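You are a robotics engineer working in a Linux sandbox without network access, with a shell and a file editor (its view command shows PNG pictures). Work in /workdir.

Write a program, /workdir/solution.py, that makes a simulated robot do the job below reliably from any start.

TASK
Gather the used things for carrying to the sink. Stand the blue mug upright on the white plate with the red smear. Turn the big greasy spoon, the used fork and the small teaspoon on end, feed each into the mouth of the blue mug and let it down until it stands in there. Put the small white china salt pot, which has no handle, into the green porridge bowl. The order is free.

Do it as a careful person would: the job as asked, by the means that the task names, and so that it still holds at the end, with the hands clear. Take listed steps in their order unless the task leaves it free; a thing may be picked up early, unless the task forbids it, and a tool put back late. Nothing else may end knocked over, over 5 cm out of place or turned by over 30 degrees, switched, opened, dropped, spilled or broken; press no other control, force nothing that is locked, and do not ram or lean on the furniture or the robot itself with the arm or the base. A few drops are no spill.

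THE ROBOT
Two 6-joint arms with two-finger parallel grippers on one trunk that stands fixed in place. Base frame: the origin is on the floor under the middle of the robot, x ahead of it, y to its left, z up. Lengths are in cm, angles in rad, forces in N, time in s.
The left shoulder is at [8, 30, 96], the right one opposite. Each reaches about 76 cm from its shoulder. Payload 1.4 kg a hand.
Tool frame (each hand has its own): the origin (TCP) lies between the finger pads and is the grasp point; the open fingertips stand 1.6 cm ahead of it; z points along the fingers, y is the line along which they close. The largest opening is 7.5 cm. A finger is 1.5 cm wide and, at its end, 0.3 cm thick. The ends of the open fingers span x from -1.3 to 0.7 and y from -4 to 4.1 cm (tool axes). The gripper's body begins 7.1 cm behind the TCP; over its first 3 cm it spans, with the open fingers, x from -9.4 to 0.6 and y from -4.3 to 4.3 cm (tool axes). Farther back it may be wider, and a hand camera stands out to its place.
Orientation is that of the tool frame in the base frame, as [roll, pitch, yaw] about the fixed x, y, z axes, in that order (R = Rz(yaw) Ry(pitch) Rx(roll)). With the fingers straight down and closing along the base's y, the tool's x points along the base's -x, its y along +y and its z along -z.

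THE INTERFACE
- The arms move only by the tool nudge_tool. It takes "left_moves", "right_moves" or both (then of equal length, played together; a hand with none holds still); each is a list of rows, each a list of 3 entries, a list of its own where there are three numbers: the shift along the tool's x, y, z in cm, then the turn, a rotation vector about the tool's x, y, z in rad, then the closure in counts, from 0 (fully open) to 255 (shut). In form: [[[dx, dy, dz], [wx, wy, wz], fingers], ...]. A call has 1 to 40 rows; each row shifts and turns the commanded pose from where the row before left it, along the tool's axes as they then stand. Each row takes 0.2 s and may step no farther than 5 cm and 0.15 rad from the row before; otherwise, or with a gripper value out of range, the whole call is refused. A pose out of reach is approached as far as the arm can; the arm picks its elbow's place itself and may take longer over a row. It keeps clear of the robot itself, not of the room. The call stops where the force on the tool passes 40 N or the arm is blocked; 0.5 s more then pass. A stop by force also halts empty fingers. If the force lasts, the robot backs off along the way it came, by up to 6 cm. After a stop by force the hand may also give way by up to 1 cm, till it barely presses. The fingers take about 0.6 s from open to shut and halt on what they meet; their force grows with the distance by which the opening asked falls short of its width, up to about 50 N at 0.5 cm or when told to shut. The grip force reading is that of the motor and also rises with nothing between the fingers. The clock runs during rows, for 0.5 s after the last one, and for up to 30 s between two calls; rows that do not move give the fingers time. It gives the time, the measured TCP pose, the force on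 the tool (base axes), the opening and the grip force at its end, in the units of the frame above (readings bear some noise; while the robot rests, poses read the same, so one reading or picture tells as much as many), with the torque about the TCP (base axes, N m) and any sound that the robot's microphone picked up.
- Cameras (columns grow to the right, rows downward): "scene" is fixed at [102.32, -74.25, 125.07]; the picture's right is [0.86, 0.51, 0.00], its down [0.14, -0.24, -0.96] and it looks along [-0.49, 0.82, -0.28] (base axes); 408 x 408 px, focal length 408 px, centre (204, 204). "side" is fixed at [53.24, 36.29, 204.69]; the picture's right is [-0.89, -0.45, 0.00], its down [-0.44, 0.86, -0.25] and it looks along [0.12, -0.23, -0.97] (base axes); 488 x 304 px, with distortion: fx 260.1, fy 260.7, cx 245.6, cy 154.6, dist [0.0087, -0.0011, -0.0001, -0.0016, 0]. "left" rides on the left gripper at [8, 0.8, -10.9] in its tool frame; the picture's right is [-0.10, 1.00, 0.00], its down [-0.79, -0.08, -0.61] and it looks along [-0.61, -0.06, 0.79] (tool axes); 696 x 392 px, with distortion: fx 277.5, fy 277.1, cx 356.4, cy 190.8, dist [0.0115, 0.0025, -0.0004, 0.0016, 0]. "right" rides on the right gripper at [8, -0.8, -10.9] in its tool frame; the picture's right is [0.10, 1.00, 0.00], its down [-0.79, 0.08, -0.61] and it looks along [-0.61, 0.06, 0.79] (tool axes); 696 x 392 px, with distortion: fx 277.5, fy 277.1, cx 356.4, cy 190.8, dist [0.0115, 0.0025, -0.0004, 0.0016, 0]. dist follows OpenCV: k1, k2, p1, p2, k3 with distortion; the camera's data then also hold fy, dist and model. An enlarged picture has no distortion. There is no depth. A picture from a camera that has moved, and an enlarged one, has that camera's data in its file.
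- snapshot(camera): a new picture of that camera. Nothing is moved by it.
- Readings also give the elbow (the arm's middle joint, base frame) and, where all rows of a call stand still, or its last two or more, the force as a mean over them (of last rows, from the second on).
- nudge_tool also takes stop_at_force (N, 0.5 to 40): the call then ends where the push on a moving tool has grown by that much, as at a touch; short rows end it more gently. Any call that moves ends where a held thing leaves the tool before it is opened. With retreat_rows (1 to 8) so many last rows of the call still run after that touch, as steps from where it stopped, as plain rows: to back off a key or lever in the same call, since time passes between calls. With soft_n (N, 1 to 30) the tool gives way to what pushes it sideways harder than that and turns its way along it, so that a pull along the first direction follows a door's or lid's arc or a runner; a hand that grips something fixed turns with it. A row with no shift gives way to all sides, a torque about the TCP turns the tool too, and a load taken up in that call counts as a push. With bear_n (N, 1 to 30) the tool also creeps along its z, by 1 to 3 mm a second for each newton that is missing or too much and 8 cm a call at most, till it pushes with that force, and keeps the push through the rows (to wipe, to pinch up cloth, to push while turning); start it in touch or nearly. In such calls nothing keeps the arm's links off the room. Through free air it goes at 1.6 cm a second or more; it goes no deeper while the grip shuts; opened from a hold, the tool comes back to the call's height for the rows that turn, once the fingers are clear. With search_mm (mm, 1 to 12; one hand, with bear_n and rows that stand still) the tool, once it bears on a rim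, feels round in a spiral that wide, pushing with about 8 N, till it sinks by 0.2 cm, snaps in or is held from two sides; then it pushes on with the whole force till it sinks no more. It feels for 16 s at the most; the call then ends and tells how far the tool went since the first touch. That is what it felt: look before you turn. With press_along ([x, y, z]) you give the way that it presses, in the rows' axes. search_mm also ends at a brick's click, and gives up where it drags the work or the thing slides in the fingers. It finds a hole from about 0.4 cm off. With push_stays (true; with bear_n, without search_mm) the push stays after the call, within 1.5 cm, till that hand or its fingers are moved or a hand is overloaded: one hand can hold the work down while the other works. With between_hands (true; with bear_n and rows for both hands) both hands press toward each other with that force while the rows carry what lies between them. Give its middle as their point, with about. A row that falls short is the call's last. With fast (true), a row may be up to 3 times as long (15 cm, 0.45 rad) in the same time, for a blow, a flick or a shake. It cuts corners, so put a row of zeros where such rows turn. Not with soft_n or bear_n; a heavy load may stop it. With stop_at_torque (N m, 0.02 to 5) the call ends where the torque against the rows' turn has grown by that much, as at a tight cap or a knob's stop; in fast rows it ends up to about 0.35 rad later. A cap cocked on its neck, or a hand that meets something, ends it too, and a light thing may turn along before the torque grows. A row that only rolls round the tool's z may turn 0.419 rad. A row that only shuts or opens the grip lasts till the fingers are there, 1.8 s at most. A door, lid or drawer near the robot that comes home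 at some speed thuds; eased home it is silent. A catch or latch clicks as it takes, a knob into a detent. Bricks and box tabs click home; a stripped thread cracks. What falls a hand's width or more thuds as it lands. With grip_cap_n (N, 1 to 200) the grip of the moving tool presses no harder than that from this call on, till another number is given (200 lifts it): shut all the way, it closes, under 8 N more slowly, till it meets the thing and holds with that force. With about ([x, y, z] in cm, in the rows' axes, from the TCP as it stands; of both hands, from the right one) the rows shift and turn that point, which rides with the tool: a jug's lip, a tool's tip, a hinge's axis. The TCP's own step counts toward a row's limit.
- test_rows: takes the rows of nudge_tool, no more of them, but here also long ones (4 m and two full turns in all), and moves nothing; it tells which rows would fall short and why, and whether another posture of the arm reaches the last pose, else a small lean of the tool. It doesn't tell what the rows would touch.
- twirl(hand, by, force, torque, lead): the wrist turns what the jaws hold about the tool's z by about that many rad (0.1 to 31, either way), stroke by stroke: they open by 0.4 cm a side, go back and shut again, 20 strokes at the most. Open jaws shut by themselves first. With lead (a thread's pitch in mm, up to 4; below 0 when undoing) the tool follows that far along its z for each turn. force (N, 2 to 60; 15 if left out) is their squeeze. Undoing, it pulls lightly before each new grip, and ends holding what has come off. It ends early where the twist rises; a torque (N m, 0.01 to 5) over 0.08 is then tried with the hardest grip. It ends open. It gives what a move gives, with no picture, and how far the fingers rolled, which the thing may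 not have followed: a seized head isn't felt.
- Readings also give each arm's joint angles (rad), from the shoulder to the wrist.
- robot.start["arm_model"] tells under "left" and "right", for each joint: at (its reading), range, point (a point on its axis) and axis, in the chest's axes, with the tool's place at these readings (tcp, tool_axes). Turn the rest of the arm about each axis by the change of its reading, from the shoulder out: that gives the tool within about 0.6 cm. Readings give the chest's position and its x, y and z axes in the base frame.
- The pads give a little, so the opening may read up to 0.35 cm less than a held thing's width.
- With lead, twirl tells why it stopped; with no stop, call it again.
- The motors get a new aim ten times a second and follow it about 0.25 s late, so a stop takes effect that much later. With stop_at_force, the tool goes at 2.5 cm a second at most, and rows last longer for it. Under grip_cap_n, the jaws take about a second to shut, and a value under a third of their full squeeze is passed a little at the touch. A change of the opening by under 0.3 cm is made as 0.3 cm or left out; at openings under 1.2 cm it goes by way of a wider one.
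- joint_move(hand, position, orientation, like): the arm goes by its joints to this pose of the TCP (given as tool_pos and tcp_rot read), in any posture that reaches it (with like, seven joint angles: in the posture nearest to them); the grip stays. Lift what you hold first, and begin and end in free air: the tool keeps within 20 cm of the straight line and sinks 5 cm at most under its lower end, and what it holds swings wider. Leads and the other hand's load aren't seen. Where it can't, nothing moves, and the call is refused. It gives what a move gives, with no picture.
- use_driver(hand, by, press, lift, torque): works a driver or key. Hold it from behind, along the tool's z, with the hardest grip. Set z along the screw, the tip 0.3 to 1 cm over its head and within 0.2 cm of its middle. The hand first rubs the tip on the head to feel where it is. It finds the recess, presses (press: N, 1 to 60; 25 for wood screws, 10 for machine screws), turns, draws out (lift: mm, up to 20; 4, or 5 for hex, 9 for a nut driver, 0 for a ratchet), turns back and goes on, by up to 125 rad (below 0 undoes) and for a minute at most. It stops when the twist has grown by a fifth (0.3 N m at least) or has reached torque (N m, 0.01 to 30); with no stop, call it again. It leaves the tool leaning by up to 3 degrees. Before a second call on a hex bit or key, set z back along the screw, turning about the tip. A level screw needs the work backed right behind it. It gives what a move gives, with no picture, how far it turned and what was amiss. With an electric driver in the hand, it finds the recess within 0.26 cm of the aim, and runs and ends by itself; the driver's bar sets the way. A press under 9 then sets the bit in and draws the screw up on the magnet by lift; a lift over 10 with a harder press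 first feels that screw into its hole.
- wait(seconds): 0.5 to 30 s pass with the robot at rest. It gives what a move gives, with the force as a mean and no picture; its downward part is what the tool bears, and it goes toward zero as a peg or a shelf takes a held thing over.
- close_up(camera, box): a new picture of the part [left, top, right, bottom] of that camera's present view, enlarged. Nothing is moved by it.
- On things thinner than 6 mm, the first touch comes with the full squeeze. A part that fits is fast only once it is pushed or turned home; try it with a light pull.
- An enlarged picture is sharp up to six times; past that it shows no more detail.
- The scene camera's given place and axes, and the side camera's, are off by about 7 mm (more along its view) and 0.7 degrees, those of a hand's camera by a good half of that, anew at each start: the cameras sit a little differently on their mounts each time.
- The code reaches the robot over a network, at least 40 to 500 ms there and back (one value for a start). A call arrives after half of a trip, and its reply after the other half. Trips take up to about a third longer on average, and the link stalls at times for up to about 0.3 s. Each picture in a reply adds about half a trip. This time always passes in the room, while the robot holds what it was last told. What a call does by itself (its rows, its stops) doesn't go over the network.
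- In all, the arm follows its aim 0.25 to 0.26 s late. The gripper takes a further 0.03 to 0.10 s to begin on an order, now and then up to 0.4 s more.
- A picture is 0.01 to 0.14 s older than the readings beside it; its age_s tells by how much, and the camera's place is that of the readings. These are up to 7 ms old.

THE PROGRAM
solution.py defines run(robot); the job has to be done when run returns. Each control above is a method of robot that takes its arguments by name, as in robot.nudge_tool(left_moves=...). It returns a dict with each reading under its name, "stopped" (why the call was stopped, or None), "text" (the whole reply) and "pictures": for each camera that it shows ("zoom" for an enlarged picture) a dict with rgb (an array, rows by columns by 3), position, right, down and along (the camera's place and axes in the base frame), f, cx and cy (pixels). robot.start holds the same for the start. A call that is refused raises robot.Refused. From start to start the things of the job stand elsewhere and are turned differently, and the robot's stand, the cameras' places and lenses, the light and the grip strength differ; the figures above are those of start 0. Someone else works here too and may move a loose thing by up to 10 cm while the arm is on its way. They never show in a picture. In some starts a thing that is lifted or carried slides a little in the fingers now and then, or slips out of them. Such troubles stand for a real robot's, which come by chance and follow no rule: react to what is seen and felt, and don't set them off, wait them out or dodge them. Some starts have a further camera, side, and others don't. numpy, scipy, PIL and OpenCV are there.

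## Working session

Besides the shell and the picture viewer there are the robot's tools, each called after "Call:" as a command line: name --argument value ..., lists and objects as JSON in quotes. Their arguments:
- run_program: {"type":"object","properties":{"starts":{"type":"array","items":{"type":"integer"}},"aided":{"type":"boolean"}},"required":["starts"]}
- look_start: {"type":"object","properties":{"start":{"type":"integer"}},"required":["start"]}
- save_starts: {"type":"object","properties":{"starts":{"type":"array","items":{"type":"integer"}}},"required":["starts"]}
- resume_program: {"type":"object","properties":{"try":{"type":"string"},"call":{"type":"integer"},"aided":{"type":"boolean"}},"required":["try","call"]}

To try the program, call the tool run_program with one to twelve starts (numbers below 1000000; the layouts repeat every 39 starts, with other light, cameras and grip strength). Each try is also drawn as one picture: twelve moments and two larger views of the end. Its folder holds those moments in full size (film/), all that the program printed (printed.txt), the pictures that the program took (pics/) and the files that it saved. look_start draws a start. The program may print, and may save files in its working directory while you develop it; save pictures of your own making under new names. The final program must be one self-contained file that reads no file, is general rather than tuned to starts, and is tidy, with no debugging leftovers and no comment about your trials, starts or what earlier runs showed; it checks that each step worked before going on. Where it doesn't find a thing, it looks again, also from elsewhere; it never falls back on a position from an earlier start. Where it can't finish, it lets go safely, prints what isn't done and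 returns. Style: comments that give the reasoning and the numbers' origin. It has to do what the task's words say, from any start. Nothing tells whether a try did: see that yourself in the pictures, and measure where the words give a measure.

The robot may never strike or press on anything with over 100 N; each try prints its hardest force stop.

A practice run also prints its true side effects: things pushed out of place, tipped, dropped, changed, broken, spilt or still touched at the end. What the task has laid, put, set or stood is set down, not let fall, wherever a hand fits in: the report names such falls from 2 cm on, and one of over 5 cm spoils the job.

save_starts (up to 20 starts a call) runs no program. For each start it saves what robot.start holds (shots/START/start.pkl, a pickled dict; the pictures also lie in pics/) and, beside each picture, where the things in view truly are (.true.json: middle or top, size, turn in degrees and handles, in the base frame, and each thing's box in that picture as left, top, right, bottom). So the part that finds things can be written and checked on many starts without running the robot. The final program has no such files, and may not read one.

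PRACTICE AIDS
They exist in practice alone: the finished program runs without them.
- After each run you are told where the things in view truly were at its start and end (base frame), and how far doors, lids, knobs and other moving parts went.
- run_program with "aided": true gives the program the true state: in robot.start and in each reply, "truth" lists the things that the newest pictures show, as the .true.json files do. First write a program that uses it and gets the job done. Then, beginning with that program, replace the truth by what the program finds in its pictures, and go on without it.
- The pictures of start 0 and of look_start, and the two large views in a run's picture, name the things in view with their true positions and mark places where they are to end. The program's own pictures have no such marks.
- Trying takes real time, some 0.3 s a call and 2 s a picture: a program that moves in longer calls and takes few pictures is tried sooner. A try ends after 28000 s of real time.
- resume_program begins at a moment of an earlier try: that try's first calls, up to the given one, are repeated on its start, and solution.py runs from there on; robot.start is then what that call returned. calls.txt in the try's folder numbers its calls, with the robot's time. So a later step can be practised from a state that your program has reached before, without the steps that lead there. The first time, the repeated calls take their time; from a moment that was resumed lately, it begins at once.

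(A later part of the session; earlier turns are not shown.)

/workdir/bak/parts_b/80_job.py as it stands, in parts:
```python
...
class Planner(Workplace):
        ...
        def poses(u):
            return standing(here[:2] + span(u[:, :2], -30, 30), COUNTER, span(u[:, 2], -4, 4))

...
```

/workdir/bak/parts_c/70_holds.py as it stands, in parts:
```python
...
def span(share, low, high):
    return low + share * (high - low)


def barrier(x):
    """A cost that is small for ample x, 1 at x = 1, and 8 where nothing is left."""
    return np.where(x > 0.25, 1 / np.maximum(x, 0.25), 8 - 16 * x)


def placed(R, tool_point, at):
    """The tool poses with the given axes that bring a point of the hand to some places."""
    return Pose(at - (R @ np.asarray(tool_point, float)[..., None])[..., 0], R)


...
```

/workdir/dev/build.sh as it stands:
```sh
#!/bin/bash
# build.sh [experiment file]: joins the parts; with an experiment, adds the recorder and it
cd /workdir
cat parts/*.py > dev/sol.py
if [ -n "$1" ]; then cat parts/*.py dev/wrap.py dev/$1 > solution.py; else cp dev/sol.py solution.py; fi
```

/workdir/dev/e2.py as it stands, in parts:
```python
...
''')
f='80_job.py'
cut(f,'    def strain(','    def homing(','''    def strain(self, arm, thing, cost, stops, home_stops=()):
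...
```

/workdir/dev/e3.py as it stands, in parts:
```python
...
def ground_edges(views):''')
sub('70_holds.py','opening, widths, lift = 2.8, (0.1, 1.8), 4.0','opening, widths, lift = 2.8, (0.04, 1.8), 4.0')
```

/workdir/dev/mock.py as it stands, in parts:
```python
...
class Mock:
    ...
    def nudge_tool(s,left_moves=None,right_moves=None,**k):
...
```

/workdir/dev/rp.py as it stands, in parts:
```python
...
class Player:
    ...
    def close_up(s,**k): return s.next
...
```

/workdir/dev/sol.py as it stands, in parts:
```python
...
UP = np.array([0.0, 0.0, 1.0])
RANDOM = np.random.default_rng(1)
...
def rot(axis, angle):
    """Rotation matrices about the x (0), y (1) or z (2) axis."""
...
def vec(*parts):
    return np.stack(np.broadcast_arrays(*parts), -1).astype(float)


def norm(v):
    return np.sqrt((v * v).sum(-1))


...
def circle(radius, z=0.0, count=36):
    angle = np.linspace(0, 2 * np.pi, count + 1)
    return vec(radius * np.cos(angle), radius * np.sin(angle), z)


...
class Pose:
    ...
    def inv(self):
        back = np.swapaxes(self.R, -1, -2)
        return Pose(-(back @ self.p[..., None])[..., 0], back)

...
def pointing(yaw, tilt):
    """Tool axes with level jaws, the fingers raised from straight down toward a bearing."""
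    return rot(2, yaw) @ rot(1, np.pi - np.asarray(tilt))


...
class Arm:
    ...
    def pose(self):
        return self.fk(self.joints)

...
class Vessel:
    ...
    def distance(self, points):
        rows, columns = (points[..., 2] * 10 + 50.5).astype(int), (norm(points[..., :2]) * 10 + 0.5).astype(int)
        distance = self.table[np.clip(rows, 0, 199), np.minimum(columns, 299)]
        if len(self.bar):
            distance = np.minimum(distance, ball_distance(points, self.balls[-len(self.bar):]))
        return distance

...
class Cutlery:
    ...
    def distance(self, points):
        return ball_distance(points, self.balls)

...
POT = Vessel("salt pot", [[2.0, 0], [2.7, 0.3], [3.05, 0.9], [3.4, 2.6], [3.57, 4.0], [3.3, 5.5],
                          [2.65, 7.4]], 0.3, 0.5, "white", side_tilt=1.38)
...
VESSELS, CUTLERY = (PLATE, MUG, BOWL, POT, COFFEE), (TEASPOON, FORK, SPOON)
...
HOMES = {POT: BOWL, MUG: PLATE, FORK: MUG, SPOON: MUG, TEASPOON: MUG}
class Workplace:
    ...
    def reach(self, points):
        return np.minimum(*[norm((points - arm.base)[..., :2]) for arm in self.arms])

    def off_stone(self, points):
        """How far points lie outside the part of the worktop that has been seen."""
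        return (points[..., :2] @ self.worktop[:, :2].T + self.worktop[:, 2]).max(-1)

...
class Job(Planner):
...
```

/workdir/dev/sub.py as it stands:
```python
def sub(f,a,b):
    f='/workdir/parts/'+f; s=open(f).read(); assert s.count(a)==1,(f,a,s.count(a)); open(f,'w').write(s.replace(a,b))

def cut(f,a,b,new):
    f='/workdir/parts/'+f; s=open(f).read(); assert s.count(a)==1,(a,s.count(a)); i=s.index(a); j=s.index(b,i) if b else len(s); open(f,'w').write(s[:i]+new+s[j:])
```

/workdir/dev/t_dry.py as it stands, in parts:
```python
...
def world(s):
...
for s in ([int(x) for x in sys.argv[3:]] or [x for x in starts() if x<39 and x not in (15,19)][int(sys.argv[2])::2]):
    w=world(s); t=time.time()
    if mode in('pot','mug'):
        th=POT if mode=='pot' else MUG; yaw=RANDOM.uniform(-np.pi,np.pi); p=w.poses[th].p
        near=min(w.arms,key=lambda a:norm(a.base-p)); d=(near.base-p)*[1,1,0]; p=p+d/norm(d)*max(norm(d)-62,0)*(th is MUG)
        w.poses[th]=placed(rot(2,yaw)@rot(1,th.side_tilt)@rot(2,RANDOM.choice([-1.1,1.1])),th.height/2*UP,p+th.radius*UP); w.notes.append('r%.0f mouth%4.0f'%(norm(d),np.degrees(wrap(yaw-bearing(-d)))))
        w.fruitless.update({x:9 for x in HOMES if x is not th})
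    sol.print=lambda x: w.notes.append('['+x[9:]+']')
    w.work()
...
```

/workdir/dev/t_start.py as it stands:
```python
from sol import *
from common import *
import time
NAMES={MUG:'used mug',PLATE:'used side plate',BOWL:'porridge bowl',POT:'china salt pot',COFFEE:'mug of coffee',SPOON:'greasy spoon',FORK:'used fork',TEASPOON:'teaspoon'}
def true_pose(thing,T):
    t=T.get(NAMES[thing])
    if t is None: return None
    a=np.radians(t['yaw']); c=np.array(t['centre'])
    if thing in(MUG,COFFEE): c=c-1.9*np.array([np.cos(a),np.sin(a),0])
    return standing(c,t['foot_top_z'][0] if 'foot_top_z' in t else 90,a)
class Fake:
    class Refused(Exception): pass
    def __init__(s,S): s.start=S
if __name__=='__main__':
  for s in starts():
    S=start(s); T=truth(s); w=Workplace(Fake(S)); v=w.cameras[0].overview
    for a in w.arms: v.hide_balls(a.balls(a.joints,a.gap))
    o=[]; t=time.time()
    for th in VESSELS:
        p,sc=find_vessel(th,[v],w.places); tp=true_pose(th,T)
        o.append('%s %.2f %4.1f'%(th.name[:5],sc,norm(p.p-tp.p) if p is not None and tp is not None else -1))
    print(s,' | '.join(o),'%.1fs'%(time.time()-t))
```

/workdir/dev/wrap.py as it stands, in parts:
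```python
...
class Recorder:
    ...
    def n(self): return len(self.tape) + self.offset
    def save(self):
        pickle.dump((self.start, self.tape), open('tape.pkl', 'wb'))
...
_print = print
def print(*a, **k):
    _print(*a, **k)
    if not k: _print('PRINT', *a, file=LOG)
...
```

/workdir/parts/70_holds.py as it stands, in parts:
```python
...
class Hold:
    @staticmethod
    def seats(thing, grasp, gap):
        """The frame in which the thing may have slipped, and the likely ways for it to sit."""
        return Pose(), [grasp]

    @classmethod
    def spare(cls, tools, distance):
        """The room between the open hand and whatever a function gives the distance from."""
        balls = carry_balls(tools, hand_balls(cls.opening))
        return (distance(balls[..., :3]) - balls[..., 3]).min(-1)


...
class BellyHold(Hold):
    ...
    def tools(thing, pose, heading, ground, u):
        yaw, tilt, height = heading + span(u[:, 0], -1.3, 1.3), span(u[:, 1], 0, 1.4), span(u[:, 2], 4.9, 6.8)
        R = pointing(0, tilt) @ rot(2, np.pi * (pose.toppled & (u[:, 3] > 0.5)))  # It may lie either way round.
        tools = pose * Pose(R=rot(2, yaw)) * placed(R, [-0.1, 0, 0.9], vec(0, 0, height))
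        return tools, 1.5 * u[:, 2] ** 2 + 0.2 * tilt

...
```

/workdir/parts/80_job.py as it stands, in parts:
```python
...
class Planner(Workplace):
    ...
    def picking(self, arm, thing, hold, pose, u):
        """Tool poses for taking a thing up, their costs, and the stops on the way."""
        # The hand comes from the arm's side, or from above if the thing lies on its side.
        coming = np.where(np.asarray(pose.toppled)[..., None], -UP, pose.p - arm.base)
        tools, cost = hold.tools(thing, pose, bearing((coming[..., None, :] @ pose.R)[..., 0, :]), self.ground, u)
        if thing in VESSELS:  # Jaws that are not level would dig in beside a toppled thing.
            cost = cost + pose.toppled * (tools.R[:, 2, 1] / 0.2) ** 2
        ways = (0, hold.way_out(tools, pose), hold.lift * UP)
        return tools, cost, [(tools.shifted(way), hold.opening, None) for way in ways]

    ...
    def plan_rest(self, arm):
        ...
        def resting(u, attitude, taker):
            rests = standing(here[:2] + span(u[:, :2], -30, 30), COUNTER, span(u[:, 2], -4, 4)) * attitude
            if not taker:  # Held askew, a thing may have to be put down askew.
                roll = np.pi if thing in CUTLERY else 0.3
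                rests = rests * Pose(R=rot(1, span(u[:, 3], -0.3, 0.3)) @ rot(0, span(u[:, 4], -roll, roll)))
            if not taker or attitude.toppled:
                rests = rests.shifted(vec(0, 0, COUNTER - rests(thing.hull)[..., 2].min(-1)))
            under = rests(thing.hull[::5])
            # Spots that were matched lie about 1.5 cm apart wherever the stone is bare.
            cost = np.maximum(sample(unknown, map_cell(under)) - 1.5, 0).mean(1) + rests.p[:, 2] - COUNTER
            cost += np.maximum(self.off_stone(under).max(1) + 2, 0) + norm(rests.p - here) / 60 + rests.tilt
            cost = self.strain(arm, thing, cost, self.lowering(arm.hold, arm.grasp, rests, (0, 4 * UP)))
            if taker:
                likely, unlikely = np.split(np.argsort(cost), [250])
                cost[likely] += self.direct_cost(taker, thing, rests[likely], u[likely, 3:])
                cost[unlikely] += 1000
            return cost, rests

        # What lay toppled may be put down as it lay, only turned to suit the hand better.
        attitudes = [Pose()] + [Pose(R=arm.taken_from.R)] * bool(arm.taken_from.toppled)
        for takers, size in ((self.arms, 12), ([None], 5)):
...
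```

View /workdir/runs/021_start42/film.png

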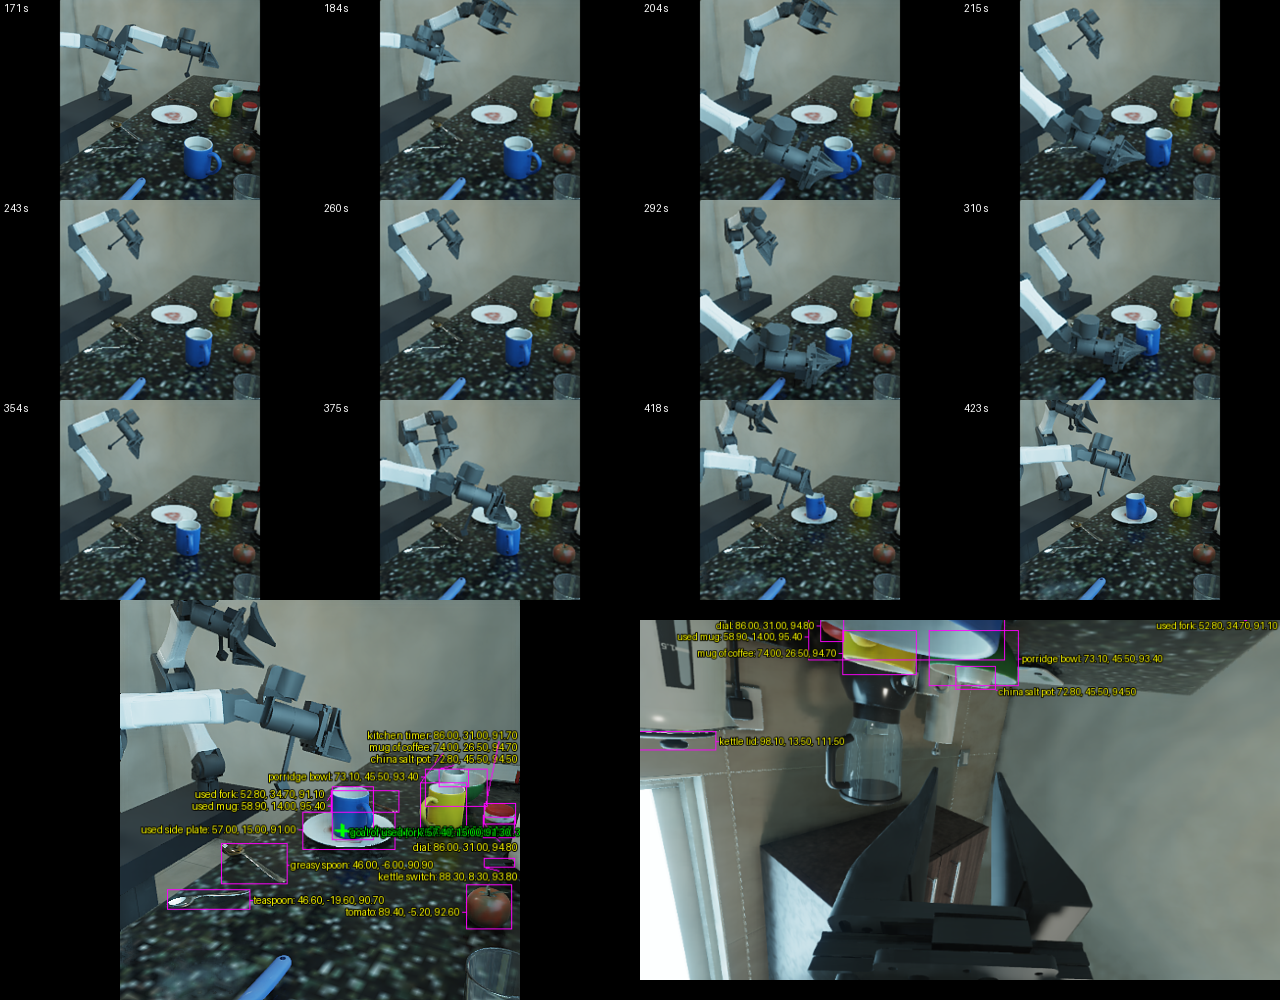

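```bash
cd /workdir/dev; nproc; ./build.sh; export OMP_NUM_THREADS=1; (timeout 560 python3 t_dry.py pot 0 > /tmp/pot0.txt 2>&1 &  timeout 560 python3 t_dry.py pot 1 > /tmp/pot1.txt 2>&1; wait); cut -c1-260 /tmp/pot0.txt /tmp/pot1.txt
```

```text
2
 0 BAD r54 mouth -20 [no hand gets at the salt pot.] [no hand gets at the salt pot.] [no hand gets at the salt pot.] [no hand gets at the salt pot.] [no hand gets at the salt pot.] [no hand gets at the salt pot.] [no hand gets at the salt pot.] [no hand gets a
 2 OK  r40 mouth  76 salt:lB t8 | m0.08 rows 197 {} 4s
 4 OK  r39 mouth 150 salt:lB t42 aside0 salt:lB t65 | m0.09 rows 318 {} 24s
 6 OK  r43 mouth  33 salt:lB t24 | m0.03 rows 169 {} 5s
 8 OK  r38 mouth  79 salt:lB t6 | m0.08 rows 193 {} 4s
10 BAD r45 mouth  -5 [no hand gets at the salt pot.] [no hand gets at the salt pot.] [no hand gets at the salt pot.] [no hand gets at the salt pot.] [no hand gets at the salt pot.] [no hand gets at the salt pot.] [no hand gets at the salt pot.] [no hand gets a
12 OK  r28 mouth 150 salt:lB t43 | m0.05 rows 239 {} 5s
14 OK  r29 mouth -36 salt:lB t3 | m0.10 rows 187 {} 6s
17 OK  r39 mouth-168 salt:lB t42 aside0 salt:lB t63 | m0.15 rows 345 {} 23s
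20 OK  r39 mouth  85 salt:lB t13 | m0.09 rows 201 {} 5s
22 OK  r62 mouth -86 salt:rB t33 aside79 salt:rB t10 | m0.05 rows 408 {} 28s
24 OK  r39 mouth -45 salt:lB t9 | m0.07 rows 176 {} 6s
26 OK  r35 mouth -47 salt:lB t6 | m0.11 rows 187 {} 5s
28 OK  r40 mouth 159 salt:lB t42 aside0 salt:lB t58 | m0.19 rows 290 {} 24s
30 OK  r41 mouth -78 salt:lB t12 | m0.09 rows 192 {} 6s
32 OK  r37 mouth 157 salt:lB t41 aside0 salt:lB t68 | m0.04 rows 347 {} 22s
34 OK  r32 mouth 112 salt:lB t31 | m0.06 rows 207 {} 5s
36 OK  r49 mouth -44 salt:lB t29 | m0.04 rows 270 {} 6s
38 BAD r63 mouth -62 [no hand gets at the salt pot.] [no hand gets at the salt pot.] [no hand gets at the salt pot.] [no hand gets at the salt pot.] [no hand gets at the salt pot.] [no hand gets at the salt pot.] [no hand gets at the salt pot.] [no hand gets a
 1 BAD r45 mouth   8 [no hand gets at the salt pot.] [no hand gets at the salt pot.] [no hand gets at the salt pot.] [no hand gets at the salt pot.] [no hand gets at the salt pot.] [no hand gets at the salt pot.] [no hand gets at the salt pot.] [no hand gets a
 3 BAD r47 mouth  29 [no hand gets at the salt pot.] [no hand gets at the salt pot.] [no hand gets at the salt pot.] [no hand gets at the salt pot.] [no hand gets at the salt pot.] [no hand gets at the salt pot.] [no hand gets at the salt pot.] [no hand gets a
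 5 OK  r33 mouth   6 salt:lB t3 | m0.03 rows 184 {} 6s
 7 OK  r39 mouth-103 salt:lB t29 | m0.00 rows 203 {} 7s
 9 OK  r34 mouth 136 salt:lB t40 | m0.07 rows 178 {} 5s
11 OK  r41 mouth-134 salt:lB t31 | m0.04 rows 242 {} 6s
13 OK  r40 mouth  83 salt:lB t14 | m0.08 rows 223 {} 5s
16 OK  r35 mouth  69 salt:lB t5 | m0.06 rows 209 {} 5s
18 OK  r45 mouth 133 salt:lB t33 | m0.03 rows 214 {} 6s
21 OK  r41 mouth -77 salt:lB t9 | m0.08 rows 221 {} 4s
23 OK  r35 mouth 133 salt:lB t39 | m0.06 rows 196 {} 5s
25 OK  r40 mouth -67 salt:lB t8 | m0.08 rows 170 {} 6s
27 OK  r44 mouth  31 salt:lB t12 | m0.06 rows 196 {} 6s
29 OK  r36 mouth-136 salt:lB t36 | m0.05 rows 240 {} 6s
31 OK  r34 mouth  56 salt:lB t5 | m0.07 rows 211 {} 6s
33 OK  r40 mouth  84 salt:lB t5 | m0.06 rows 229 {} 6s
35 OK  r39 mouth 109 salt:lB t16 | m0.12 rows 206 {} 6s
37 OK  r49 mouth -70 salt:lB t17 | m0.06 rows 183 {} 6s
```

```bash
cd /workdir/dev; python3 - <<'E'
from sub import *
cut('70_holds.py','''        yaw, tilt, height = heading + span(u[:, 0], -1.3, 1.3), span(u[:, 1], 0, 1.4)''','''    @staticmethod
    def way_out(tools, poses):
        return 2.0 * UP - 4.0''','''        # A pot that lies may be taken either way round, and also from the side of its foot.
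        yaw, tilt = heading + span(u[:, 0], -1.3, 1.3), span(u[:, 1], 0, np.where(pose.toppled, 2.7, 1.4))
        height = span(u[:, 2], 4.9, 6.8) - np.interp(tilt, [1.4, 2.0], [0, 2.6])
        R = pointing(0, tilt) @ rot(2, np.pi * (pose.toppled & (u[:, 3] > 0.5)))
        tools = pose * Pose(R=rot(2, yaw)) * placed(R, [-0.1, 0, 0.9], vec(0, 0, height))
        return tools, 1.5 * u[:, 2] ** 2 + 0.2 * tilt

''')
sub('80_job.py','''        if thing in VESSELS:  # Jaws that are not level would dig in beside a toppled thing.
            cost = cost + pose.toppled * (tools.R[:, 2, 1] / 0.2) ** 2
''','''        if thing in VESSELS:  # Beside a toppled thing, jaws that are not level may dig in.
            spare = hold.spare(tools, lambda points: points[..., 2] - pose(thing.hull)[..., 2].min(-1)[..., None])
            cost = cost + pose.toppled * ((tools.R[:, 2, 1] / 0.5) ** 2 + barrier(spare / 0.4))
''')
sub('80_job.py','''                cost[unlikely] += 1000
            return cost, rests
''','''                cost[unlikely] += 1000
            else:  # The nearer it lies, the more ways there are to take it again.
                cost += np.maximum(self.reach(rests.p) - 40, 0) / 8
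            return cost, rests
''')
E
./build.sh; sed -i "s/w.notes.append('r%.0f mouth/w.notes.append('r%.0f mouth/; s/p=p+d\/norm(d)\*max(norm(d)-62,0)\*(th is MUG)/p=p+d\/norm(d)*max(norm(d)-62,0)*(th is MUG)/" t_dry.py
python3 - <<'E'
s=open('/workdir/dev/t_dry.py').read()
s=s.replace("""        near=min(w.arms""","""        for _ in range(1000 if 'FAR' in os.environ else 0):  # somewhere near the way to its home
            c=p+RANDOM.uniform(0,1)*(w.poses[HOMES[th]].p-p)+vec(*RANDOM.normal(size=2)*5,0)
            if w.off_stone(c)<0 and all(t is th or t.distance(q.inv()((c+vec(0,0,[1.5,3.5]))))[:].min()>th.radius+1.5 for t,q in w.poses.items()) and (not len(w.clutter) or norm(w.clutter-c).min()>7): p=c; break
        near=min(w.arms""")
s=s.replace("sol.print=lambda x: w.notes.append('['+x[9:]+']')","sol.print=lambda x: w.notes.append('['+x[9:22]+']')")
s=s.replace("w=world(s); t=time.time()","w=world(s); t=time.time(); RANDOM.random(int(os.environ.get('FAR',0)))")
open('/workdir/dev/t_dry.py','w').write(s)
E
export OMP_NUM_THREADS=1 FAR=1; (timeout 570 python3 t_dry.py pot 0 > /tmp/pot0.txt 2>&1 &  timeout 570 python3 t_dry.py pot 1 > /tmp/pot1.txt 2>&1; wait); cut -c1-220 /tmp/pot0.txt /tmp/pot1.txt
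```

```text
 0 OK  r53 mouth 133 salt:lB t35 | m0.04 rows 259 {} 6s
 2 OK  r50 mouth 112 salt:lB t17 | m0.10 rows 167 {} 4s
 4 OK  r46 mouth 132 salt:lB t30 | m0.05 rows 187 {} 5s
 6 OK  r46 mouth  92 salt:lB t24 | m0.19 rows 192 {} 6s
 8 OK  r45 mouth-166 salt:lB t44 aside0 salt:lB t64 | m0.06 rows 368 {} 27s
10 OK  r49 mouth-104 salt:lB t23 | m0.08 rows 222 {} 6s
12 OK  r44 mouth  78 salt:lB t25 | m0.08 rows 227 {} 6s
14 OK  r45 mouth-151 salt:lB t37 | m0.03 rows 244 {} 7s
17 OK  r45 mouth 135 salt:lB t35 | m0.04 rows 169 {} 4s
20 OK  r41 mouth -79 salt:lB t23 | m0.15 rows 202 {} 7s
22 OK  r61 mouth -82 salt:rB t45 | m0.05 rows 208 {} 8s
24 OK  r42 mouth 116 salt:lB t21 | m0.15 rows 178 {} 7s
26 OK  r42 mouth  31 salt:lB t19 | m0.12 rows 175 {} 6s
28 OK  r43 mouth  99 salt:lB t20 | m0.07 rows 207 {} 4s
30 OK  r43 mouth -45 salt:lB t20 | m0.12 rows 172 {} 6s
32 OK  r58 mouth 159 salt:lB t50 aside0 salt:lB t68 | m0.07 rows 446 {} 23s
34 OK  r40 mouth 161 salt:lB t27 | m0.05 rows 198 {} 8s
36 BAD r79 mouth  52 [no hand gets ] [no hand gets ] [no hand gets ] [no hand gets ] [no hand gets ] [no hand gets ] [no hand gets ] [no hand gets ] [no hand gets ] | m9.00 rows 0 {} 6s
38 OK  r72 mouth  85 salt:rB t59 aside79 salt:rB t42 | m0.04 rows 357 {} 30s
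 1 OK  r42 mouth 159 salt:lB t42 aside0 salt:lB t63 | m0.04 rows 342 {} 25s
 3 OK  r43 mouth 112 salt:lB t14 | m0.07 rows 244 {} 5s
 5 OK  r38 mouth -68 salt:lB t16 | m0.06 rows 187 {} 5s
 7 OK  r43 mouth 147 salt:lB t39 [there is no f] [there is no f] | m0.06 rows 190 {} 17s
 9 OK  r36 mouth-122 salt:lB t25 | m0.15 rows 211 {} 7s
11 OK  r43 mouth -41 salt:lB t25 | m0.11 rows 230 {} 6s
13 OK  r40 mouth 101 salt:lB t23 | m0.13 rows 173 {} 7s
16 OK  r36 mouth  96 salt:lB t19 | m0.14 rows 198 {} 7s
18 OK  r63 mouth 175 salt:lB t55 aside0 salt:lB t65 | m0.01 rows 470 {} 29s
21 OK  r46 mouth -75 salt:lB t21 | m0.11 rows 210 {} 5s
23 OK  r39 mouth-163 salt:lB t39 | m0.05 rows 183 {} 7s
25 OK  r39 mouth  72 salt:lB t18 | m0.06 rows 226 {} 6s
27 OK  r45 mouth 137 salt:rB t41 | m0.06 rows 200 {} 6s
29 OK  r46 mouth-144 salt:lB t43 aside0 salt:lB t58 | m0.15 rows 306 {} 28s
31 OK  r41 mouth -51 salt:lB t18 | m0.12 rows 235 {} 6s
33 OK  r45 mouth  20 salt:lB t22 | m0.04 rows 181 {} 6s
35 OK  r48 mouth 112 salt:lB t15 | m0.15 rows 200 {} 6s
37 OK  r48 mouth -84 salt:lB t20 | m0.08 rows 224 {} 6s
```

```bash
cd /workdir/dev; ./lg 017_start116 1 40 'settle\|touch_down\|withdraw'; grep CHECKP ../runs/017_start116/log.txt | head -5
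cat > exp9.py <<'E'
RESUME='/workdir/runs/017_start116/ck_67.pkl'
def _b(self, thing, misses, f=Job.bring):
    if thing is not POT: raise RuntimeError('enough')
    f(self, thing, misses)
Job.bring = _b
E
./build.sh exp9.py
```

```text
/workdir/runs/017_start116
DROP ()
 presence plate [50.77 -35.95 90.00 y0 t0.0] 0.15 sc:0.13 si:0.02 ERR [-0.1 0.8 0. ] y-135.0 t0
 presence plate [50.17 -37.16 90.00 y0 t0.0] 0.74 ERR [-0.7 -0.4 0. ] y-135.0 t0
 presence blue mug [40.94 -75.15 90.00 y-92 t0.0] 0.57 ERR [-0.8 -0.4 0. ] y-90.0 t0
 presence green bowl [81.34 -25.82 90.00 y0 t0.0] 0.55 ERR [-0.9 -0.6 0. ] y-26.0 t0
 presence salt pot [62.80 -4.77 90.00 y0 t0.0] 0.8 ERR [-0.7 -0.7 0. ] y-179.0 t0
 presence yellow mug [71.86 -40.80 90.00 y-164 t0.0] 0.55 ERR [-1.1 -0.6 0. ] y-165.0 t0
0-37 survey() {plate:[50.17 -37.16 90.00 y0 t0.0] blue mug:[40.94 -75.15 90.00 y-92 t0.0] green bowl:[81.34 -25.82 90.00 y0 t0.0] salt pot:[62.80 -4.77 90.00 y0 t0.0] yellow mug:[71.86 -40.80 90.00 y-
37-37 plan_grasp(salt pot) -> (right [61.94 -4.66 96.45 y172 t114.6]) 
 presence salt pot [62.75 -4.85 90.20 y0 t0.0] 0.58 sc:0.41 si:0.72 le:0.62 ERR [-0.8 -0.8 0.2] y-179.0 t0
 presence salt pot [62.73 -4.70 90.32 y0 t0.0] 0.56 sc:0.40 si:0.69 le:0.47 ri:0.61 ERR [-0.8 -0.6 0.3] y-179.0 t0
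 37-53 take_hold(right salt pot BellyHold [61.94 -4.66 96.45 y172 t114.6]) 
 presence salt pot [62.92 -4.60 93.16 y-0 t1.1] 0.46 sc:0.33 si:0.83 le:0.54 ri:0.39 ERR [-0.8 -0.7 0.5] y-180.0 t2
 60-60 measure_load grasp p[ 5.81 -0.16 3.58] r[ -7. -113. 4.] gap 6.14
 60-60 plan_homing(right) 3.77 [79.67 -26.08 91.76 y20 t11.3] [78.34 -26.29 100.76 y20 t11.3]) 
 !! 62 stopped in row 7 (right hand): the held thing left the tool; the commanded pose is now the measured one ['stopped in row 7 (right hand): the held thing left the tool; the commanded pose is now 
60 put_in(right) SETBACK the right arm was stopped: stopped in row 7 (right hand): the held thing left the tool; the commanded pose is now the measured one
PRINT Setback: the right arm was stopped: stopped in row 7 (right hand): the held thing left the tool; the commanded pose is now the measured one.
62-67 recover() 
 presence salt pot [68.74 -9.32 92.99 y22 t77.1] 0.76 ERR [-0.7 -0.6 0.3] y132.0 t79
67-80 seek(salt pot) 
80-80 plan_grasp(salt pot) 
PRINT Setback: no hand gets at the salt pot.
CHECKPOINT 37 salt pot
CHECKPOINT 67 salt pot
CHECKPOINT 80 salt pot
CHECKPOINT 92 salt pot
CHECKPOINT 104 salt pot
```

Call:
resume_program --try "017_start116" --call 67 --aided true

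```text
start 116: the program ran to its end; ended at 382 s after 147 calls; force stops 0; side effects: none; picture: runs/022_start116/film.png
truly, at the start (base frame, cm): used mug middle [41.7, -76.7, 94.7], turned -90.0 degrees; used side plate middle [50.9, -36.8, 91.0], turned -135.0 degrees; greasy spoon middle [38.7, -46.3, 90.9], turned -55.0 degrees; mug dirty top [41.7, -75.0, 90.7], turned -90.0 degrees; teaspoon middle [20.5, -59.1, 90.7], turned 76.0 degrees; used fork middle [59.0, -18.1, 91.1], turned 122.0 degrees; china salt pot middle [63.5, -4.1, 93.7], turned -179.0 degrees; porridge bowl middle [82.2, -25.2, 93.4], turned -26.0 degrees; top drawer middle [25.4, -70.1, 77.4], slid to 0.0 (shut 0.0, open 42.0); dish brush middle [19.2, -82.9, 92.0], turned -131.0 degrees
truly, at the end (base frame, cm): used mug middle [41.7, -76.7, 94.7], turned -90.0 degrees; used side plate middle [50.9, -36.8, 91.0], turned -135.0 degrees; greasy spoon middle [38.7, -46.3, 90.9], turned -55.0 degrees; mug dirty top [41.7, -75.0, 90.7], turned -90.0 degrees; teaspoon middle [20.5, -59.1, 90.7], turned 76.0 degrees; used fork middle [59.0, -18.1, 91.1], turned 122.0 degrees; china salt pot middle [81.3, -25.4, 94.5], turned -141.0 degrees; porridge bowl middle [82.2, -25.2, 93.4], turned -26.0 degrees; mug of coffee middle [71.1, -40.7, 94.7], turned -165.0 degrees; dial middle [82.7, -46.0, 94.8], turned to 0.0 degrees (shut 0.0, open 355.0); blender speed dial middle [96.0, -36.6, 98.5], turned to 0.0 degrees (shut 0.0, open 120.0); kitchen timer middle [82.7, -46.0, 91.7], turned -135.0 degrees; blender jug middle [100.8, -44.9, 115.3], turned -135.0 degrees; blender middle [102.5, -43.1, 97.5], turned -135.0 degrees; blender lid middle [102.5, -43.1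, 126.2], turned -135.0 degrees; kitchen scale middle [106.8, -10.6, 90.9], turned -132.0 degrees
truly, parts that move: top drawer slides from 0 (shut) to 420 (open) mm: 0 at the start, 0 to 0 on the way, 0 at the end; kettle switch turns from 0 (shut) to 14 (open) degrees: 0 at the start, 0 to 0 on the way, 0 at the end; kettle lid turns from 0 (shut) to 82 (open) degrees: -0 at the start, -0 to -0 on the way, -0 at the end; dial turns from 0 (shut) to 355 (open) degrees: 0 at the start, 0 to 0 on the way, 0 at the end; blender speed dial turns from 0 (shut) to 120 (open) degrees: 0 at the start, 0 to 0 on the way, 0 at the end; kitchen scale tare button slides from 0 (shut) to 2 (open) mm: -0 at the start, -0 to -0 on the way, -0 at the end
CRASH
```

```bash
cd /workdir/dev; ./lg 022_start116 1 75 'settle\|withdraw'
```

```text
 presence salt pot [68.81 -9.49 93.00 y22 t79.8] 0.78 ERR [-0.6 -0.7 0.2] y132.0 t79
67-80 seek(salt pot) 
80-80 plan_grasp(salt pot) -> (right [70.12 -8.82 93.81 y-141 t122.3]) 
 presence salt pot [68.63 -9.45 93.24 y22 t79.8] 0.68 sc:0.48 si:0.83 le:0.63 ri:0.80 ERR [-0.8 -0.7 0.4] y132.0 t79
 presence salt pot [68.63 -9.51 93.38 y21 t79.8] 0.65 sc:0.40 si:0.80 le:0.69 ri:0.67 ERR [-0.8 -0.8 0.5] y132.0 t79
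 80-104 take_hold(right salt pot BellyHold [70.12 -8.82 93.81 y-141 t122.3]) 
 presence salt pot [68.79 -9.40 96.38 y25 t80.5] 0.41 sc:0.36 si:0.49 le:0.57 ri:0.34 ERR [-0.6 -0.6 0.6] y134.0 t78
 presence salt pot [68.78 -9.60 95.89 y44 t80.6] 0.41 sc:0.40 si:0.69 le:0.48 ri:0.31 ERR [-0.7 -0.5 0.1] y134.0 t78
 110-110 measure_load grasp p[ 1.68 0.14 -0.73] r[ -4. -43. 14.] gap 6.69
 110-110 plan_homing(right) 334.98 [78.84 -28.32 93.14 y39 t21.1] [76.84 -30.32 102.14 y39 t21.1]) 
 110-110 plan_rest(right) -> [55.50 -27.22 92.88 y79 t79.8] 
 114-115 touch_down(1 2.50) at [56.03 -25.66 93.90 y-79 t120.8] gap 6.69
 112-115 lower(right [55.50 -27.22 92.88 y79 t79.8] 2.50 2.50) gap 6.69
 presence salt pot [55.95 -26.44 92.94 y85 t79.8] 0.43 sc:0.49 si:0.87 le:0.59 ri:0.23 ERR [-0.7 -0.5 0.2] y-171.0 t79
 110-121 lay_aside(right) 
BROUGHT salt pot False t 245.9 TRUE [56.9, -22.3, 93.4] y-171.0 t79
121-121 plan_grasp(salt pot) -> (right [56.05 -20.06 94.79 y-107 t148.7]) 
 presence salt pot [55.91 -26.31 92.92 y85 t79.8] 0.62 sc:0.59 si:0.80 le:0.54 ri:0.61 ERR [-0.7 -0.4 0.2] y-171.0 t79
 presence salt pot [55.99 -26.33 93.14 y85 t79.8] 0.57 sc:0.57 si:0.79 le:0.39 ri:0.57 ERR [-0.6 -0.4 0.4] y-171.0 t79
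 121-143 take_hold(right salt pot BellyHold [56.05 -20.06 94.79 y-107 t148.7]) 
 presence salt pot [56.05 -26.29 95.55 y90 t77.3] 0.47 sc:0.48 si:0.67 le:0.39 ri:0.42 ERR [-0.5 -0.5 0.4] y-170.0 t79
 148-148 measure_load grasp p[ 5.38 -0.14 4. ] r[ -30. -116. 17.] gap 6.21
 148-148 plan_homing(right) 4.33 [79.68 -25.89 91.90 y33 t14.5] [78.35 -25.94 100.90 y33 t14.5]) 
 presence salt pot [78.45 -25.67 100.48 y33 t19.7] 0.48 sc:0.47 si:0.34 le:0.41 ri:0.55 ERR [-0.9 -0.9 0.6] y174.0 t15
 155-155 measure_load grasp p[5.72 0.05 4.1 ] r[ -30. -122. 17.] gap 5.97
 presence green bowl [80.75 -26.43 90.82 y0 t0.0] 0.39 sc:0.26 si:0.55 le:0.29 ri:0.67 ERR [-1.5 -1.2 0.8] y-26.0 t0
 155-155 plan_homing(right) 9.99 [78.34 -25.30 92.71 y40 t21.1] [76.42 -24.39 101.71 y40 t21.1]) 
 presence salt pot [76.44 -24.37 101.53 y39 t22.5] 0.45 sc:0.46 si:0.35 le:0.37 ri:0.50 ERR [-0.9 -1.1 0.6] y-178.0 t17
 160-160 measure_load grasp p[ 5.61 -0. 4.09] r[ -31. -123. 16.] gap 5.97
 presence green bowl [80.49 -26.09 90.96 y0 t0.0] 0.41 sc:0.34 si:0.61 le:0.25 ri:0.75 ERR [-1.7 -0.9 1. ] y-26.0 t0
 160-160 plan_homing(right) 21.51 [77.99 -25.01 92.74 y39 t21.1] [75.99 -24.15 101.74 y39 t21.1]) 
 160-160 plan_rest(right) -> [54.71 -23.66 90.00 y9 t0.0] 
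 164-165 touch_down(1 2.50) at [55.24 -23.48 97.48 y161 t125.5] gap 5.95
 165-166 touch_down(2 0.54) at [55.45 -23.48 97.40 y160 t124.7] gap 5.95
 162-166 lower(right [54.71 -23.66 90.00 y9 t0.0] 2.50 2.50) gap 5.95
 presence salt pot [55.57 -23.44 90.23 y9 t0.0] 0.65 sc:0.56 si:0.87 le:0.52 ri:0.66 ERR [-0.7 -0.4 0.2] y152.0 t0
 160-172 lay_aside(right) 
BROUGHT salt pot False t 330.2 TRUE [56.3, -23.0, 93.7] y152.0 t0
172-172 plan_grasp(salt pot) -> (right [55.06 -22.74 96.38 y126 t113.6]) 
 presence salt pot [55.52 -23.52 90.06 y9 t0.0] 0.62 sc:0.58 si:0.83 le:0.51 ERR [-0.8 -0.5 0.1] y152.0 t0
 presence salt pot [55.62 -23.45 90.19 y9 t0.0] 0.53 sc:0.58 si:0.84 le:0.43 ri:0.46 ERR [-0.7 -0.4 0.2] y152.0 t0
 172-187 take_hold(right salt pot BellyHold [55.06 -22.74 96.38 y126 t113.6]) 
```

View /workdir/runs/022_start116/film.png

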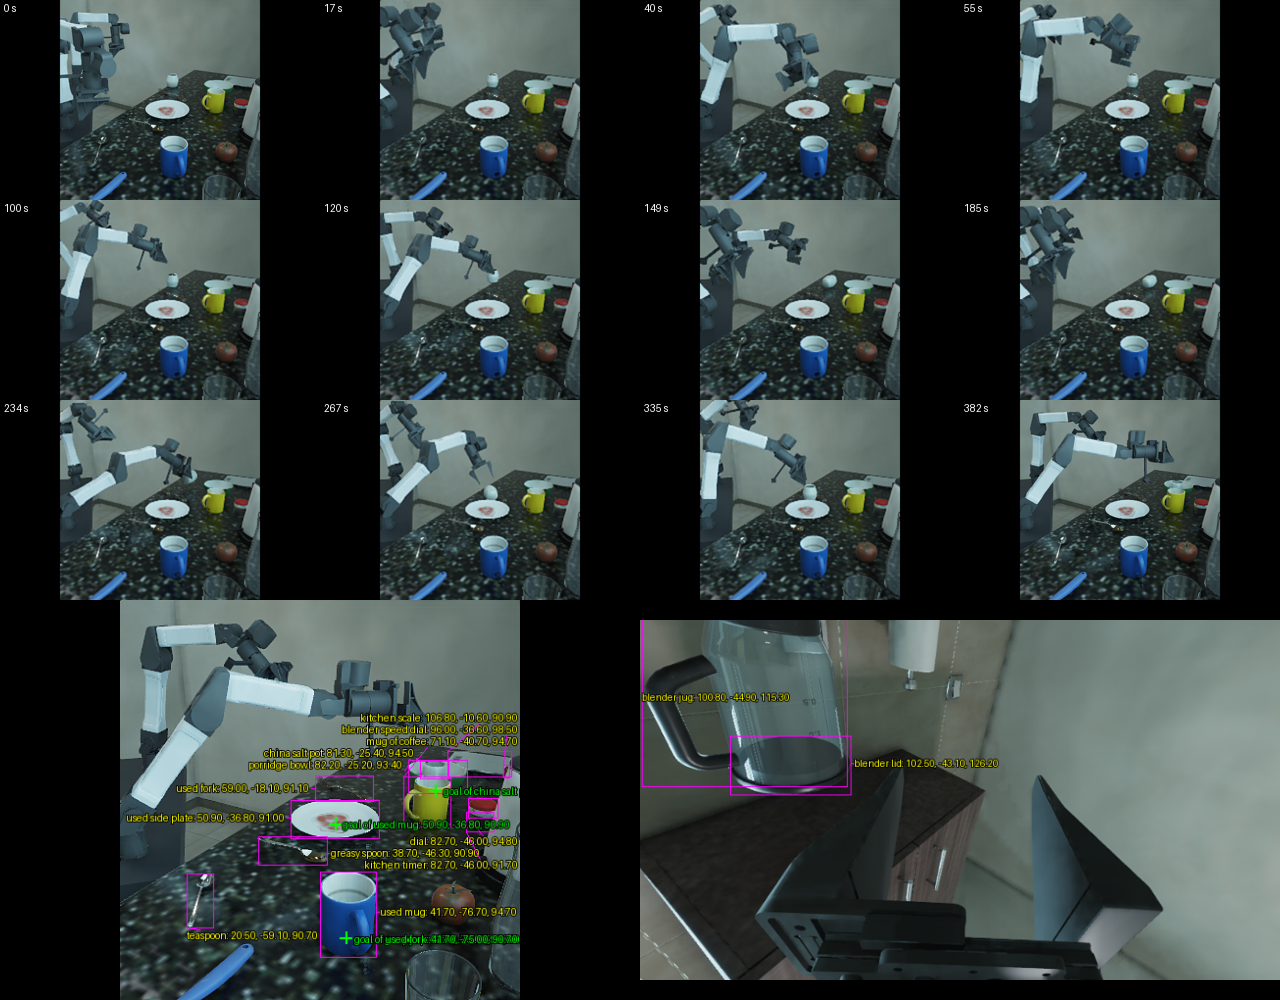

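```bash
cd /workdir/dev; grep -n CHECKP ../runs/017_start90/log.txt; ./lg 017_start90 1 999 'withdraw' | tail -32; ls ../runs/017_start90/pics | tail -12; cat t_short.py
```

```text
10:CHECKPOINT 46 salt pot
38:CHECKPOINT 90 blue mug
67:CHECKPOINT 133 fork
90:CHECKPOINT 163 fork
124:CHECKPOINT 215 big spoon
147:CHECKPOINT 243 big spoon
173:CHECKPOINT 285 big spoon
214:CHECKPOINT 344 teaspoon
239:CHECKPOINT 377 teaspoon
 presence teaspoon [44.14 24.15 90.15 y143 t0.0] 0.49 sc:0.52 si:0.43 le:0.48 ri:0.45 ERR [0.7 0.5 0.1] y143.0 t5
 367-377 lay_aside(left) 
BROUGHT teaspoon False t 657.5 TRUE [43.4, 23.6, 90.7] y143.0 t5
377-377 plan_grasp(teaspoon) -> (left [47.17 21.83 91.63 y143 t170.9]) 
 presence teaspoon [44.01 23.95 90.12 y143 t0.0] 0.59 sc:0.47 si:0.76 le:0.83 ri:0.38 ERR [0.6 0.4 0.1] y143.0 t5
 385-385 settle off [-0.07 -0.02 0.19] 0.1
 presence teaspoon [44.02 24.03 89.86 y143 t0.0] 0.62 sc:0.55 si:0.87 le:0.79 ri:0.38 ERR [ 0.6 0.4 -0.1] y143.0 t5
 389-389 settle off [0.05 0.1 0.19] 0.1
 390-392 settle off [-0.04 0.02 0.17] 0.1
 392-393 touch_down(2 1.80) at [46.76 21.56 91.75 y143 t170.9] gap 0.70
 377-393 take_hold(left teaspoon HandleHold [47.17 21.83 91.63 y143 t170.9]) 
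 394-395 settle off [ 0.05 -0. -0.01] 0.1
 presence teaspoon [44.02 23.43 93.72 y143 t6.3] 0.62 sc:0.32 si:0.55 le:0.78 ri:0.42 ERR [ 0.6 0.4 -0.3] y143.0 t5
 399-399 measure_load grasp p[ 3.63 -0.18 1.46] r[-174. 2. 14.] gap 0.70
 399-399 plan_homing(left) 1.04 [41.81 48.68 97.78 y-125 t72.4] [41.81 48.68 109.58 y-125 t72.4]) 
 401-401 settle off [ 0.09 -0.18 -0.01] 0.6
 presence teaspoon [41.59 48.55 109.68 y-131 t74.5] 0.5 sc:0.36 si:0.38 le:0.55 ri:0.00 ERR [ 0.6 0.7 -0.3] y-128.0 t72
 405-405 measure_load grasp p[3.54 0.1 1.34] r[179. 1. -10.] gap 0.70
 presence blue mug [41.21 48.11 90.14 y-90 t0.0] 0.36 sc:0.41 si:0.53 le:0.00 ri:0.19 ERR [ 0.6 0.5 -0.5] y-88.0 t0
 405-405 plan_homing(left) 1.64 [41.87 49.07 97.78 y-125 t72.4] [41.87 49.07 109.58 y-125 t72.4]) 
 405-406 settle off [ 0.04 0.04 -0.16] 0.6
 407-407 settle off [-0.08 -0. 0.19] 0.3
 407-408 touch_down(1 7.00) at [41.61 48.40 103.79 y-116 t100.3] gap 0.70
 408-409 touch_down(2 2.28) at [41.70 48.46 103.46 y-109 t99.2] gap 0.70
 406-409 lower(left [41.87 49.07 97.78 y-125 t72.4] 7.00 3.50) gap 0.70
 presence blue mug [41.12 47.88 90.56 y-90 t0.0] 0.36 sc:0.36 si:0.50 ri:0.26 ERR [ 0.5 0.3 -0.1] y-88.0 t0
 in mug 0.44 before 0.37 ERR [ 1.3 1.4 -2.7] y-123.0 t62
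BROUGHT teaspoon True t 708.4 TRUE [40.8, 47.7, 100.6] y-123.0 t62
 presence salt pot [26.86 84.81 90.74 y29 t0.0] 0.55 sc:0.49 si:0.68 le:0.48 ERR [ 0.7 0.5 -0.1] y50.0 t0
 presence blue mug [41.23 47.91 90.65 y-90 t0.0] 0.4 sc:0.39 si:0.63 le:0.34 ERR [ 0.6 0.3 -0. ] y-88.0 t0
415-423 finish() 
END 423 calls 1974.39 s real 158.5 s cpu
462_zoom.json
462_zoom.png
463_zoom.json
463_zoom.png
464_zoom.json
464_zoom.png
465_zoom.json
465_zoom.png
466_zoom.json
466_zoom.png
467_zoom.json
467_zoom.png
import glob,re
out={}
for f in sorted(glob.glob('/workdir/runs/01[46789]_*/log.txt')):
    L=open(f).read().split('\n')
    for i,l in enumerate(L):
        if ' lower(' in l and '7.00 ' in l:
            td=[re.search(r'touch_down\((\d) ([\d.]+)\) at \[\S+ \S+ (\S+)',x) for x in L[max(i-3,0):i]]; td=[(float(m.group(2)),float(m.group(3))) for m in td if m]
            br=next((x for x in L[i:] if x.startswith('BROUGHT') or 'SETBACK' in x),'')
            m=re.search(r'BROUGHT (\w+).*\[.*, ([\d.]+)\]',br)
            if m and len(td)>1: out.setdefault(m.group(1),[]).append((round(td[1][0]-td[0][1]+td[1][1],1),float(m.group(2))))
for k,v in out.items(): print(k,sorted(v))
```

```bash
cd /workdir/dev; cat > exp8.py <<'E'
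def run(robot):
    def show(tag, r):
        T = {t['name']: t for t in r['truth']}
        _print(tag, np.round(r['left_tool_pos'], 2), 'gap', r['left_finger_gap'], r.get('stopped'), [(n[:8], T[n]['centre'], T[n].get('tilt')) for n in ('teaspoon', 'used mug', 'greasy spoon', 'used fork') if n in T])
        return r
    Z = [0, 0, 0]
    r = show('start', robot.start)
    R = Rotation.from_euler('xyz', r['left_tcp_rot']).as_matrix()
    for radius in (0.5, 0.9):
        path = np.vstack([[0, 0, 0], circle(radius, 0, 12), [0, 0, 0]])
        rows = [[(d @ R).tolist(), Z, 255] for d in np.diff(path, axis=0)] + [[Z, Z, 255]] * 3
        r = show('jiggle', robot.nudge_tool(left_moves=rows, bear_n=2, press_along=(-UP @ R).tolist()))
    show('open', robot.nudge_tool(left_moves=[[Z, Z, 160]] * 4))
    robot.close_up(camera='scene', box=[150, 100, 350, 300])
E
./build.sh exp8.py
```

```text
(no output)
```

Call:
resume_program --try "017_start90" --call 408 --aided true

```text
start 90: the program ran to its end; ended at 710 s after 4 calls; force stops 0; side effects: mug dirty is still touched; spoon used is still touched; picture: runs/023_start90/film.png
truly, at the start (base frame, cm): used mug middle [70.0, 41.6, 94.7], turned -85.0 degrees; used side plate middle [40.3, 47.4, 91.0], turned -45.0 degrees; greasy spoon middle [49.5, 33.7, 90.9], turned 41.0 degrees; mug dirty top [69.9, 43.4, 90.7], turned -85.0 degrees; teaspoon middle [59.9, 18.3, 90.7], turned 121.0 degrees; used fork middle [18.0, 66.8, 91.1], turned -32.0 degrees; china salt pot middle [10.7, 57.3, 93.7], turned 20.0 degrees; porridge bowl middle [26.2, 84.4, 93.4], turned -88.0 degrees; mug of coffee middle [44.2, 67.5, 94.7], turned -75.0 degrees; dial middle [49.5, 79.2, 94.8], turned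 to 0.0 degrees (shut 0.0, open 355.0); kitchen timer middle [49.5, 79.2, 91.7], turned -45.0 degrees
truly, at the end (base frame, cm): used mug middle [40.0, 44.6, 95.4], turned -88.0 degrees; used side plate middle [40.3, 47.4, 91.0], turned -45.0 degrees; greasy spoon middle [39.8, 48.9, 99.3], turned -105.0 degrees; mug dirty top [40.0, 46.4, 91.3], turned -88.0 degrees; teaspoon middle [41.9, 47.7, 99.3], turned -129.0 degrees; used fork middle [41.3, 48.8, 99.5], turned -119.0 degrees; china salt pot middle [26.2, 84.3, 94.5], turned 50.0 degrees; porridge bowl middle [26.2, 84.4, 93.4], turned -88.0 degrees; mug of coffee middle [44.2, 67.5, 94.7], turned -75.0 degrees; kettle switch middle [67.2, 64.8, 93.8], turned to 0.0 degrees (shut 0.0, open 14.0); dial middle [49.5, 79.2, 94.8], turned to 0.0 degrees (shut 0.0, open 355.0); kitchen timer middle [49.5, 79.2, 91.7], turned -45.0 degrees; tomato middle [77.5, 56.0, 92.6]; kettle middle [72.4, 73.3, 101.4], turned -45.0 degrees; kettle base middle [70.1, 75.5, 91.1], turned -45.0 degrees; kettle lid middle [70.4, 75.3, 111.5], turned to -0.0 degrees (shut 0.0, open 82.0)
truly, parts that move: dial turns from 0 (shut) to 355 (open) degrees: 0 at the start, 0 to 0 on the way, 0 at the end; blender speed dial turns from 0 (shut) to 120 (open) degrees: 0 at the start, 0 to 0 on the way, 0 at the end; kitchen scale tare button slides from 0 (shut) to 2 (open) mm: -0 at the start, -0 to -0 on the way, -0 at the end; kettle switch turns from 0 (shut) to 14 (open) degrees: 0 at the start, 0 to 0 on the way, 0 at the end; top drawer slides from 0 (shut) to 420 (open) mm: 0 at the start, 0 to 0 on the way, 0 at the end; second drawer slides from 0 (shut) to 420 (open) mm: 0 at the start, 0 to 0 on the way, 0 at the end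; kettle lid turns from 0 (shut) to 82 (open) degrees: -0 at the start, -0 to -0 on the way, -0 at the end
start [ 42.14  48.23 103.09] gap 0.7 None [('teaspoon', [40.7, 47.6, 100.9], 65), ('used mug', [40.6, 45.7, 95.4], 0), ('greasy s', [40.2, 50.0, 99.4], 127), ('used for', [41.6, 49.9, 99.4], 60)]
jiggle [ 42.55  48.71 102.33] gap 0.7 None [('teaspoon', [40.8, 47.8, 100.5], 60), ('used mug', [40.5, 45.6, 95.4], 0), ('greasy s', [40.2, 49.9, 99.4], 127), ('used for', [41.6, 49.8, 99.4], 61)]
jiggle [ 42.74  48.67 101.35] gap 0.7 None [('teaspoon', [40.8, 47.3, 99.9], 52), ('used mug', [40.0, 44.5, 95.4], 0), ('greasy s', [39.9, 48.9, 99.4], 126), ('used for', [41.4, 48.8, 99.6], 62)]
open [ 42.58  48.25 100.08] gap 2.8 None [('teaspoon', [41.9, 47.7, 99.3], 40), ('used mug', [40.0, 44.6, 95.4], 0), ('greasy s', [39.8, 48.9, 99.3], 126), ('used for', [41.3, 48.8, 99.5], 61)]
```

```bash
cd /workdir/runs/017_start90; tail -18 calls.txt | cut -c1-150; python3 - <<'E'
from PIL import Image
import glob
fs=sorted(glob.glob('pics/*.png'))[-12:]
print(fs)
ims=[Image.open(f).convert('RGB') for f in fs]
W=Image.new('RGB',(4*400,3*300))
for k,im in enumerate(ims):
    im.thumbnail((400,300)); W.paste(im,(k%4*400,k//4*300))
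W.save('/tmp/m.png')
E
```

```text
406 692.2 s nudge_tool
407 694.4 s nudge_tool
408 700.4 s nudge_tool
409 703.1 s nudge_tool
410 704.3 s nudge_tool
411 706.3 s nudge_tool
412 708.4 s nudge_tool
413 708.5 s close_up
414 708.6 s close_up
415 708.7 s close_up
416 712.4 s nudge_tool
417 716.8 s nudge_tool
418 716.8 s close_up
419 716.9 s close_up
420 717.0 s close_up
421 717.4 s close_up
422 717.5 s close_up
423 717.6 s close_up
['pics/447_zoom.png', 'pics/448_left.png', 'pics/449_zoom.png', 'pics/457_zoom.png', 'pics/458_zoom.png', 'pics/459_zoom.png', 'pics/462_zoom.png', 'pics/463_zoom.png', 'pics/464_zoom.png', 'pics/465_zoom.png', 'pics/466_zoom.png', 'pics/467_zoom.png']
```

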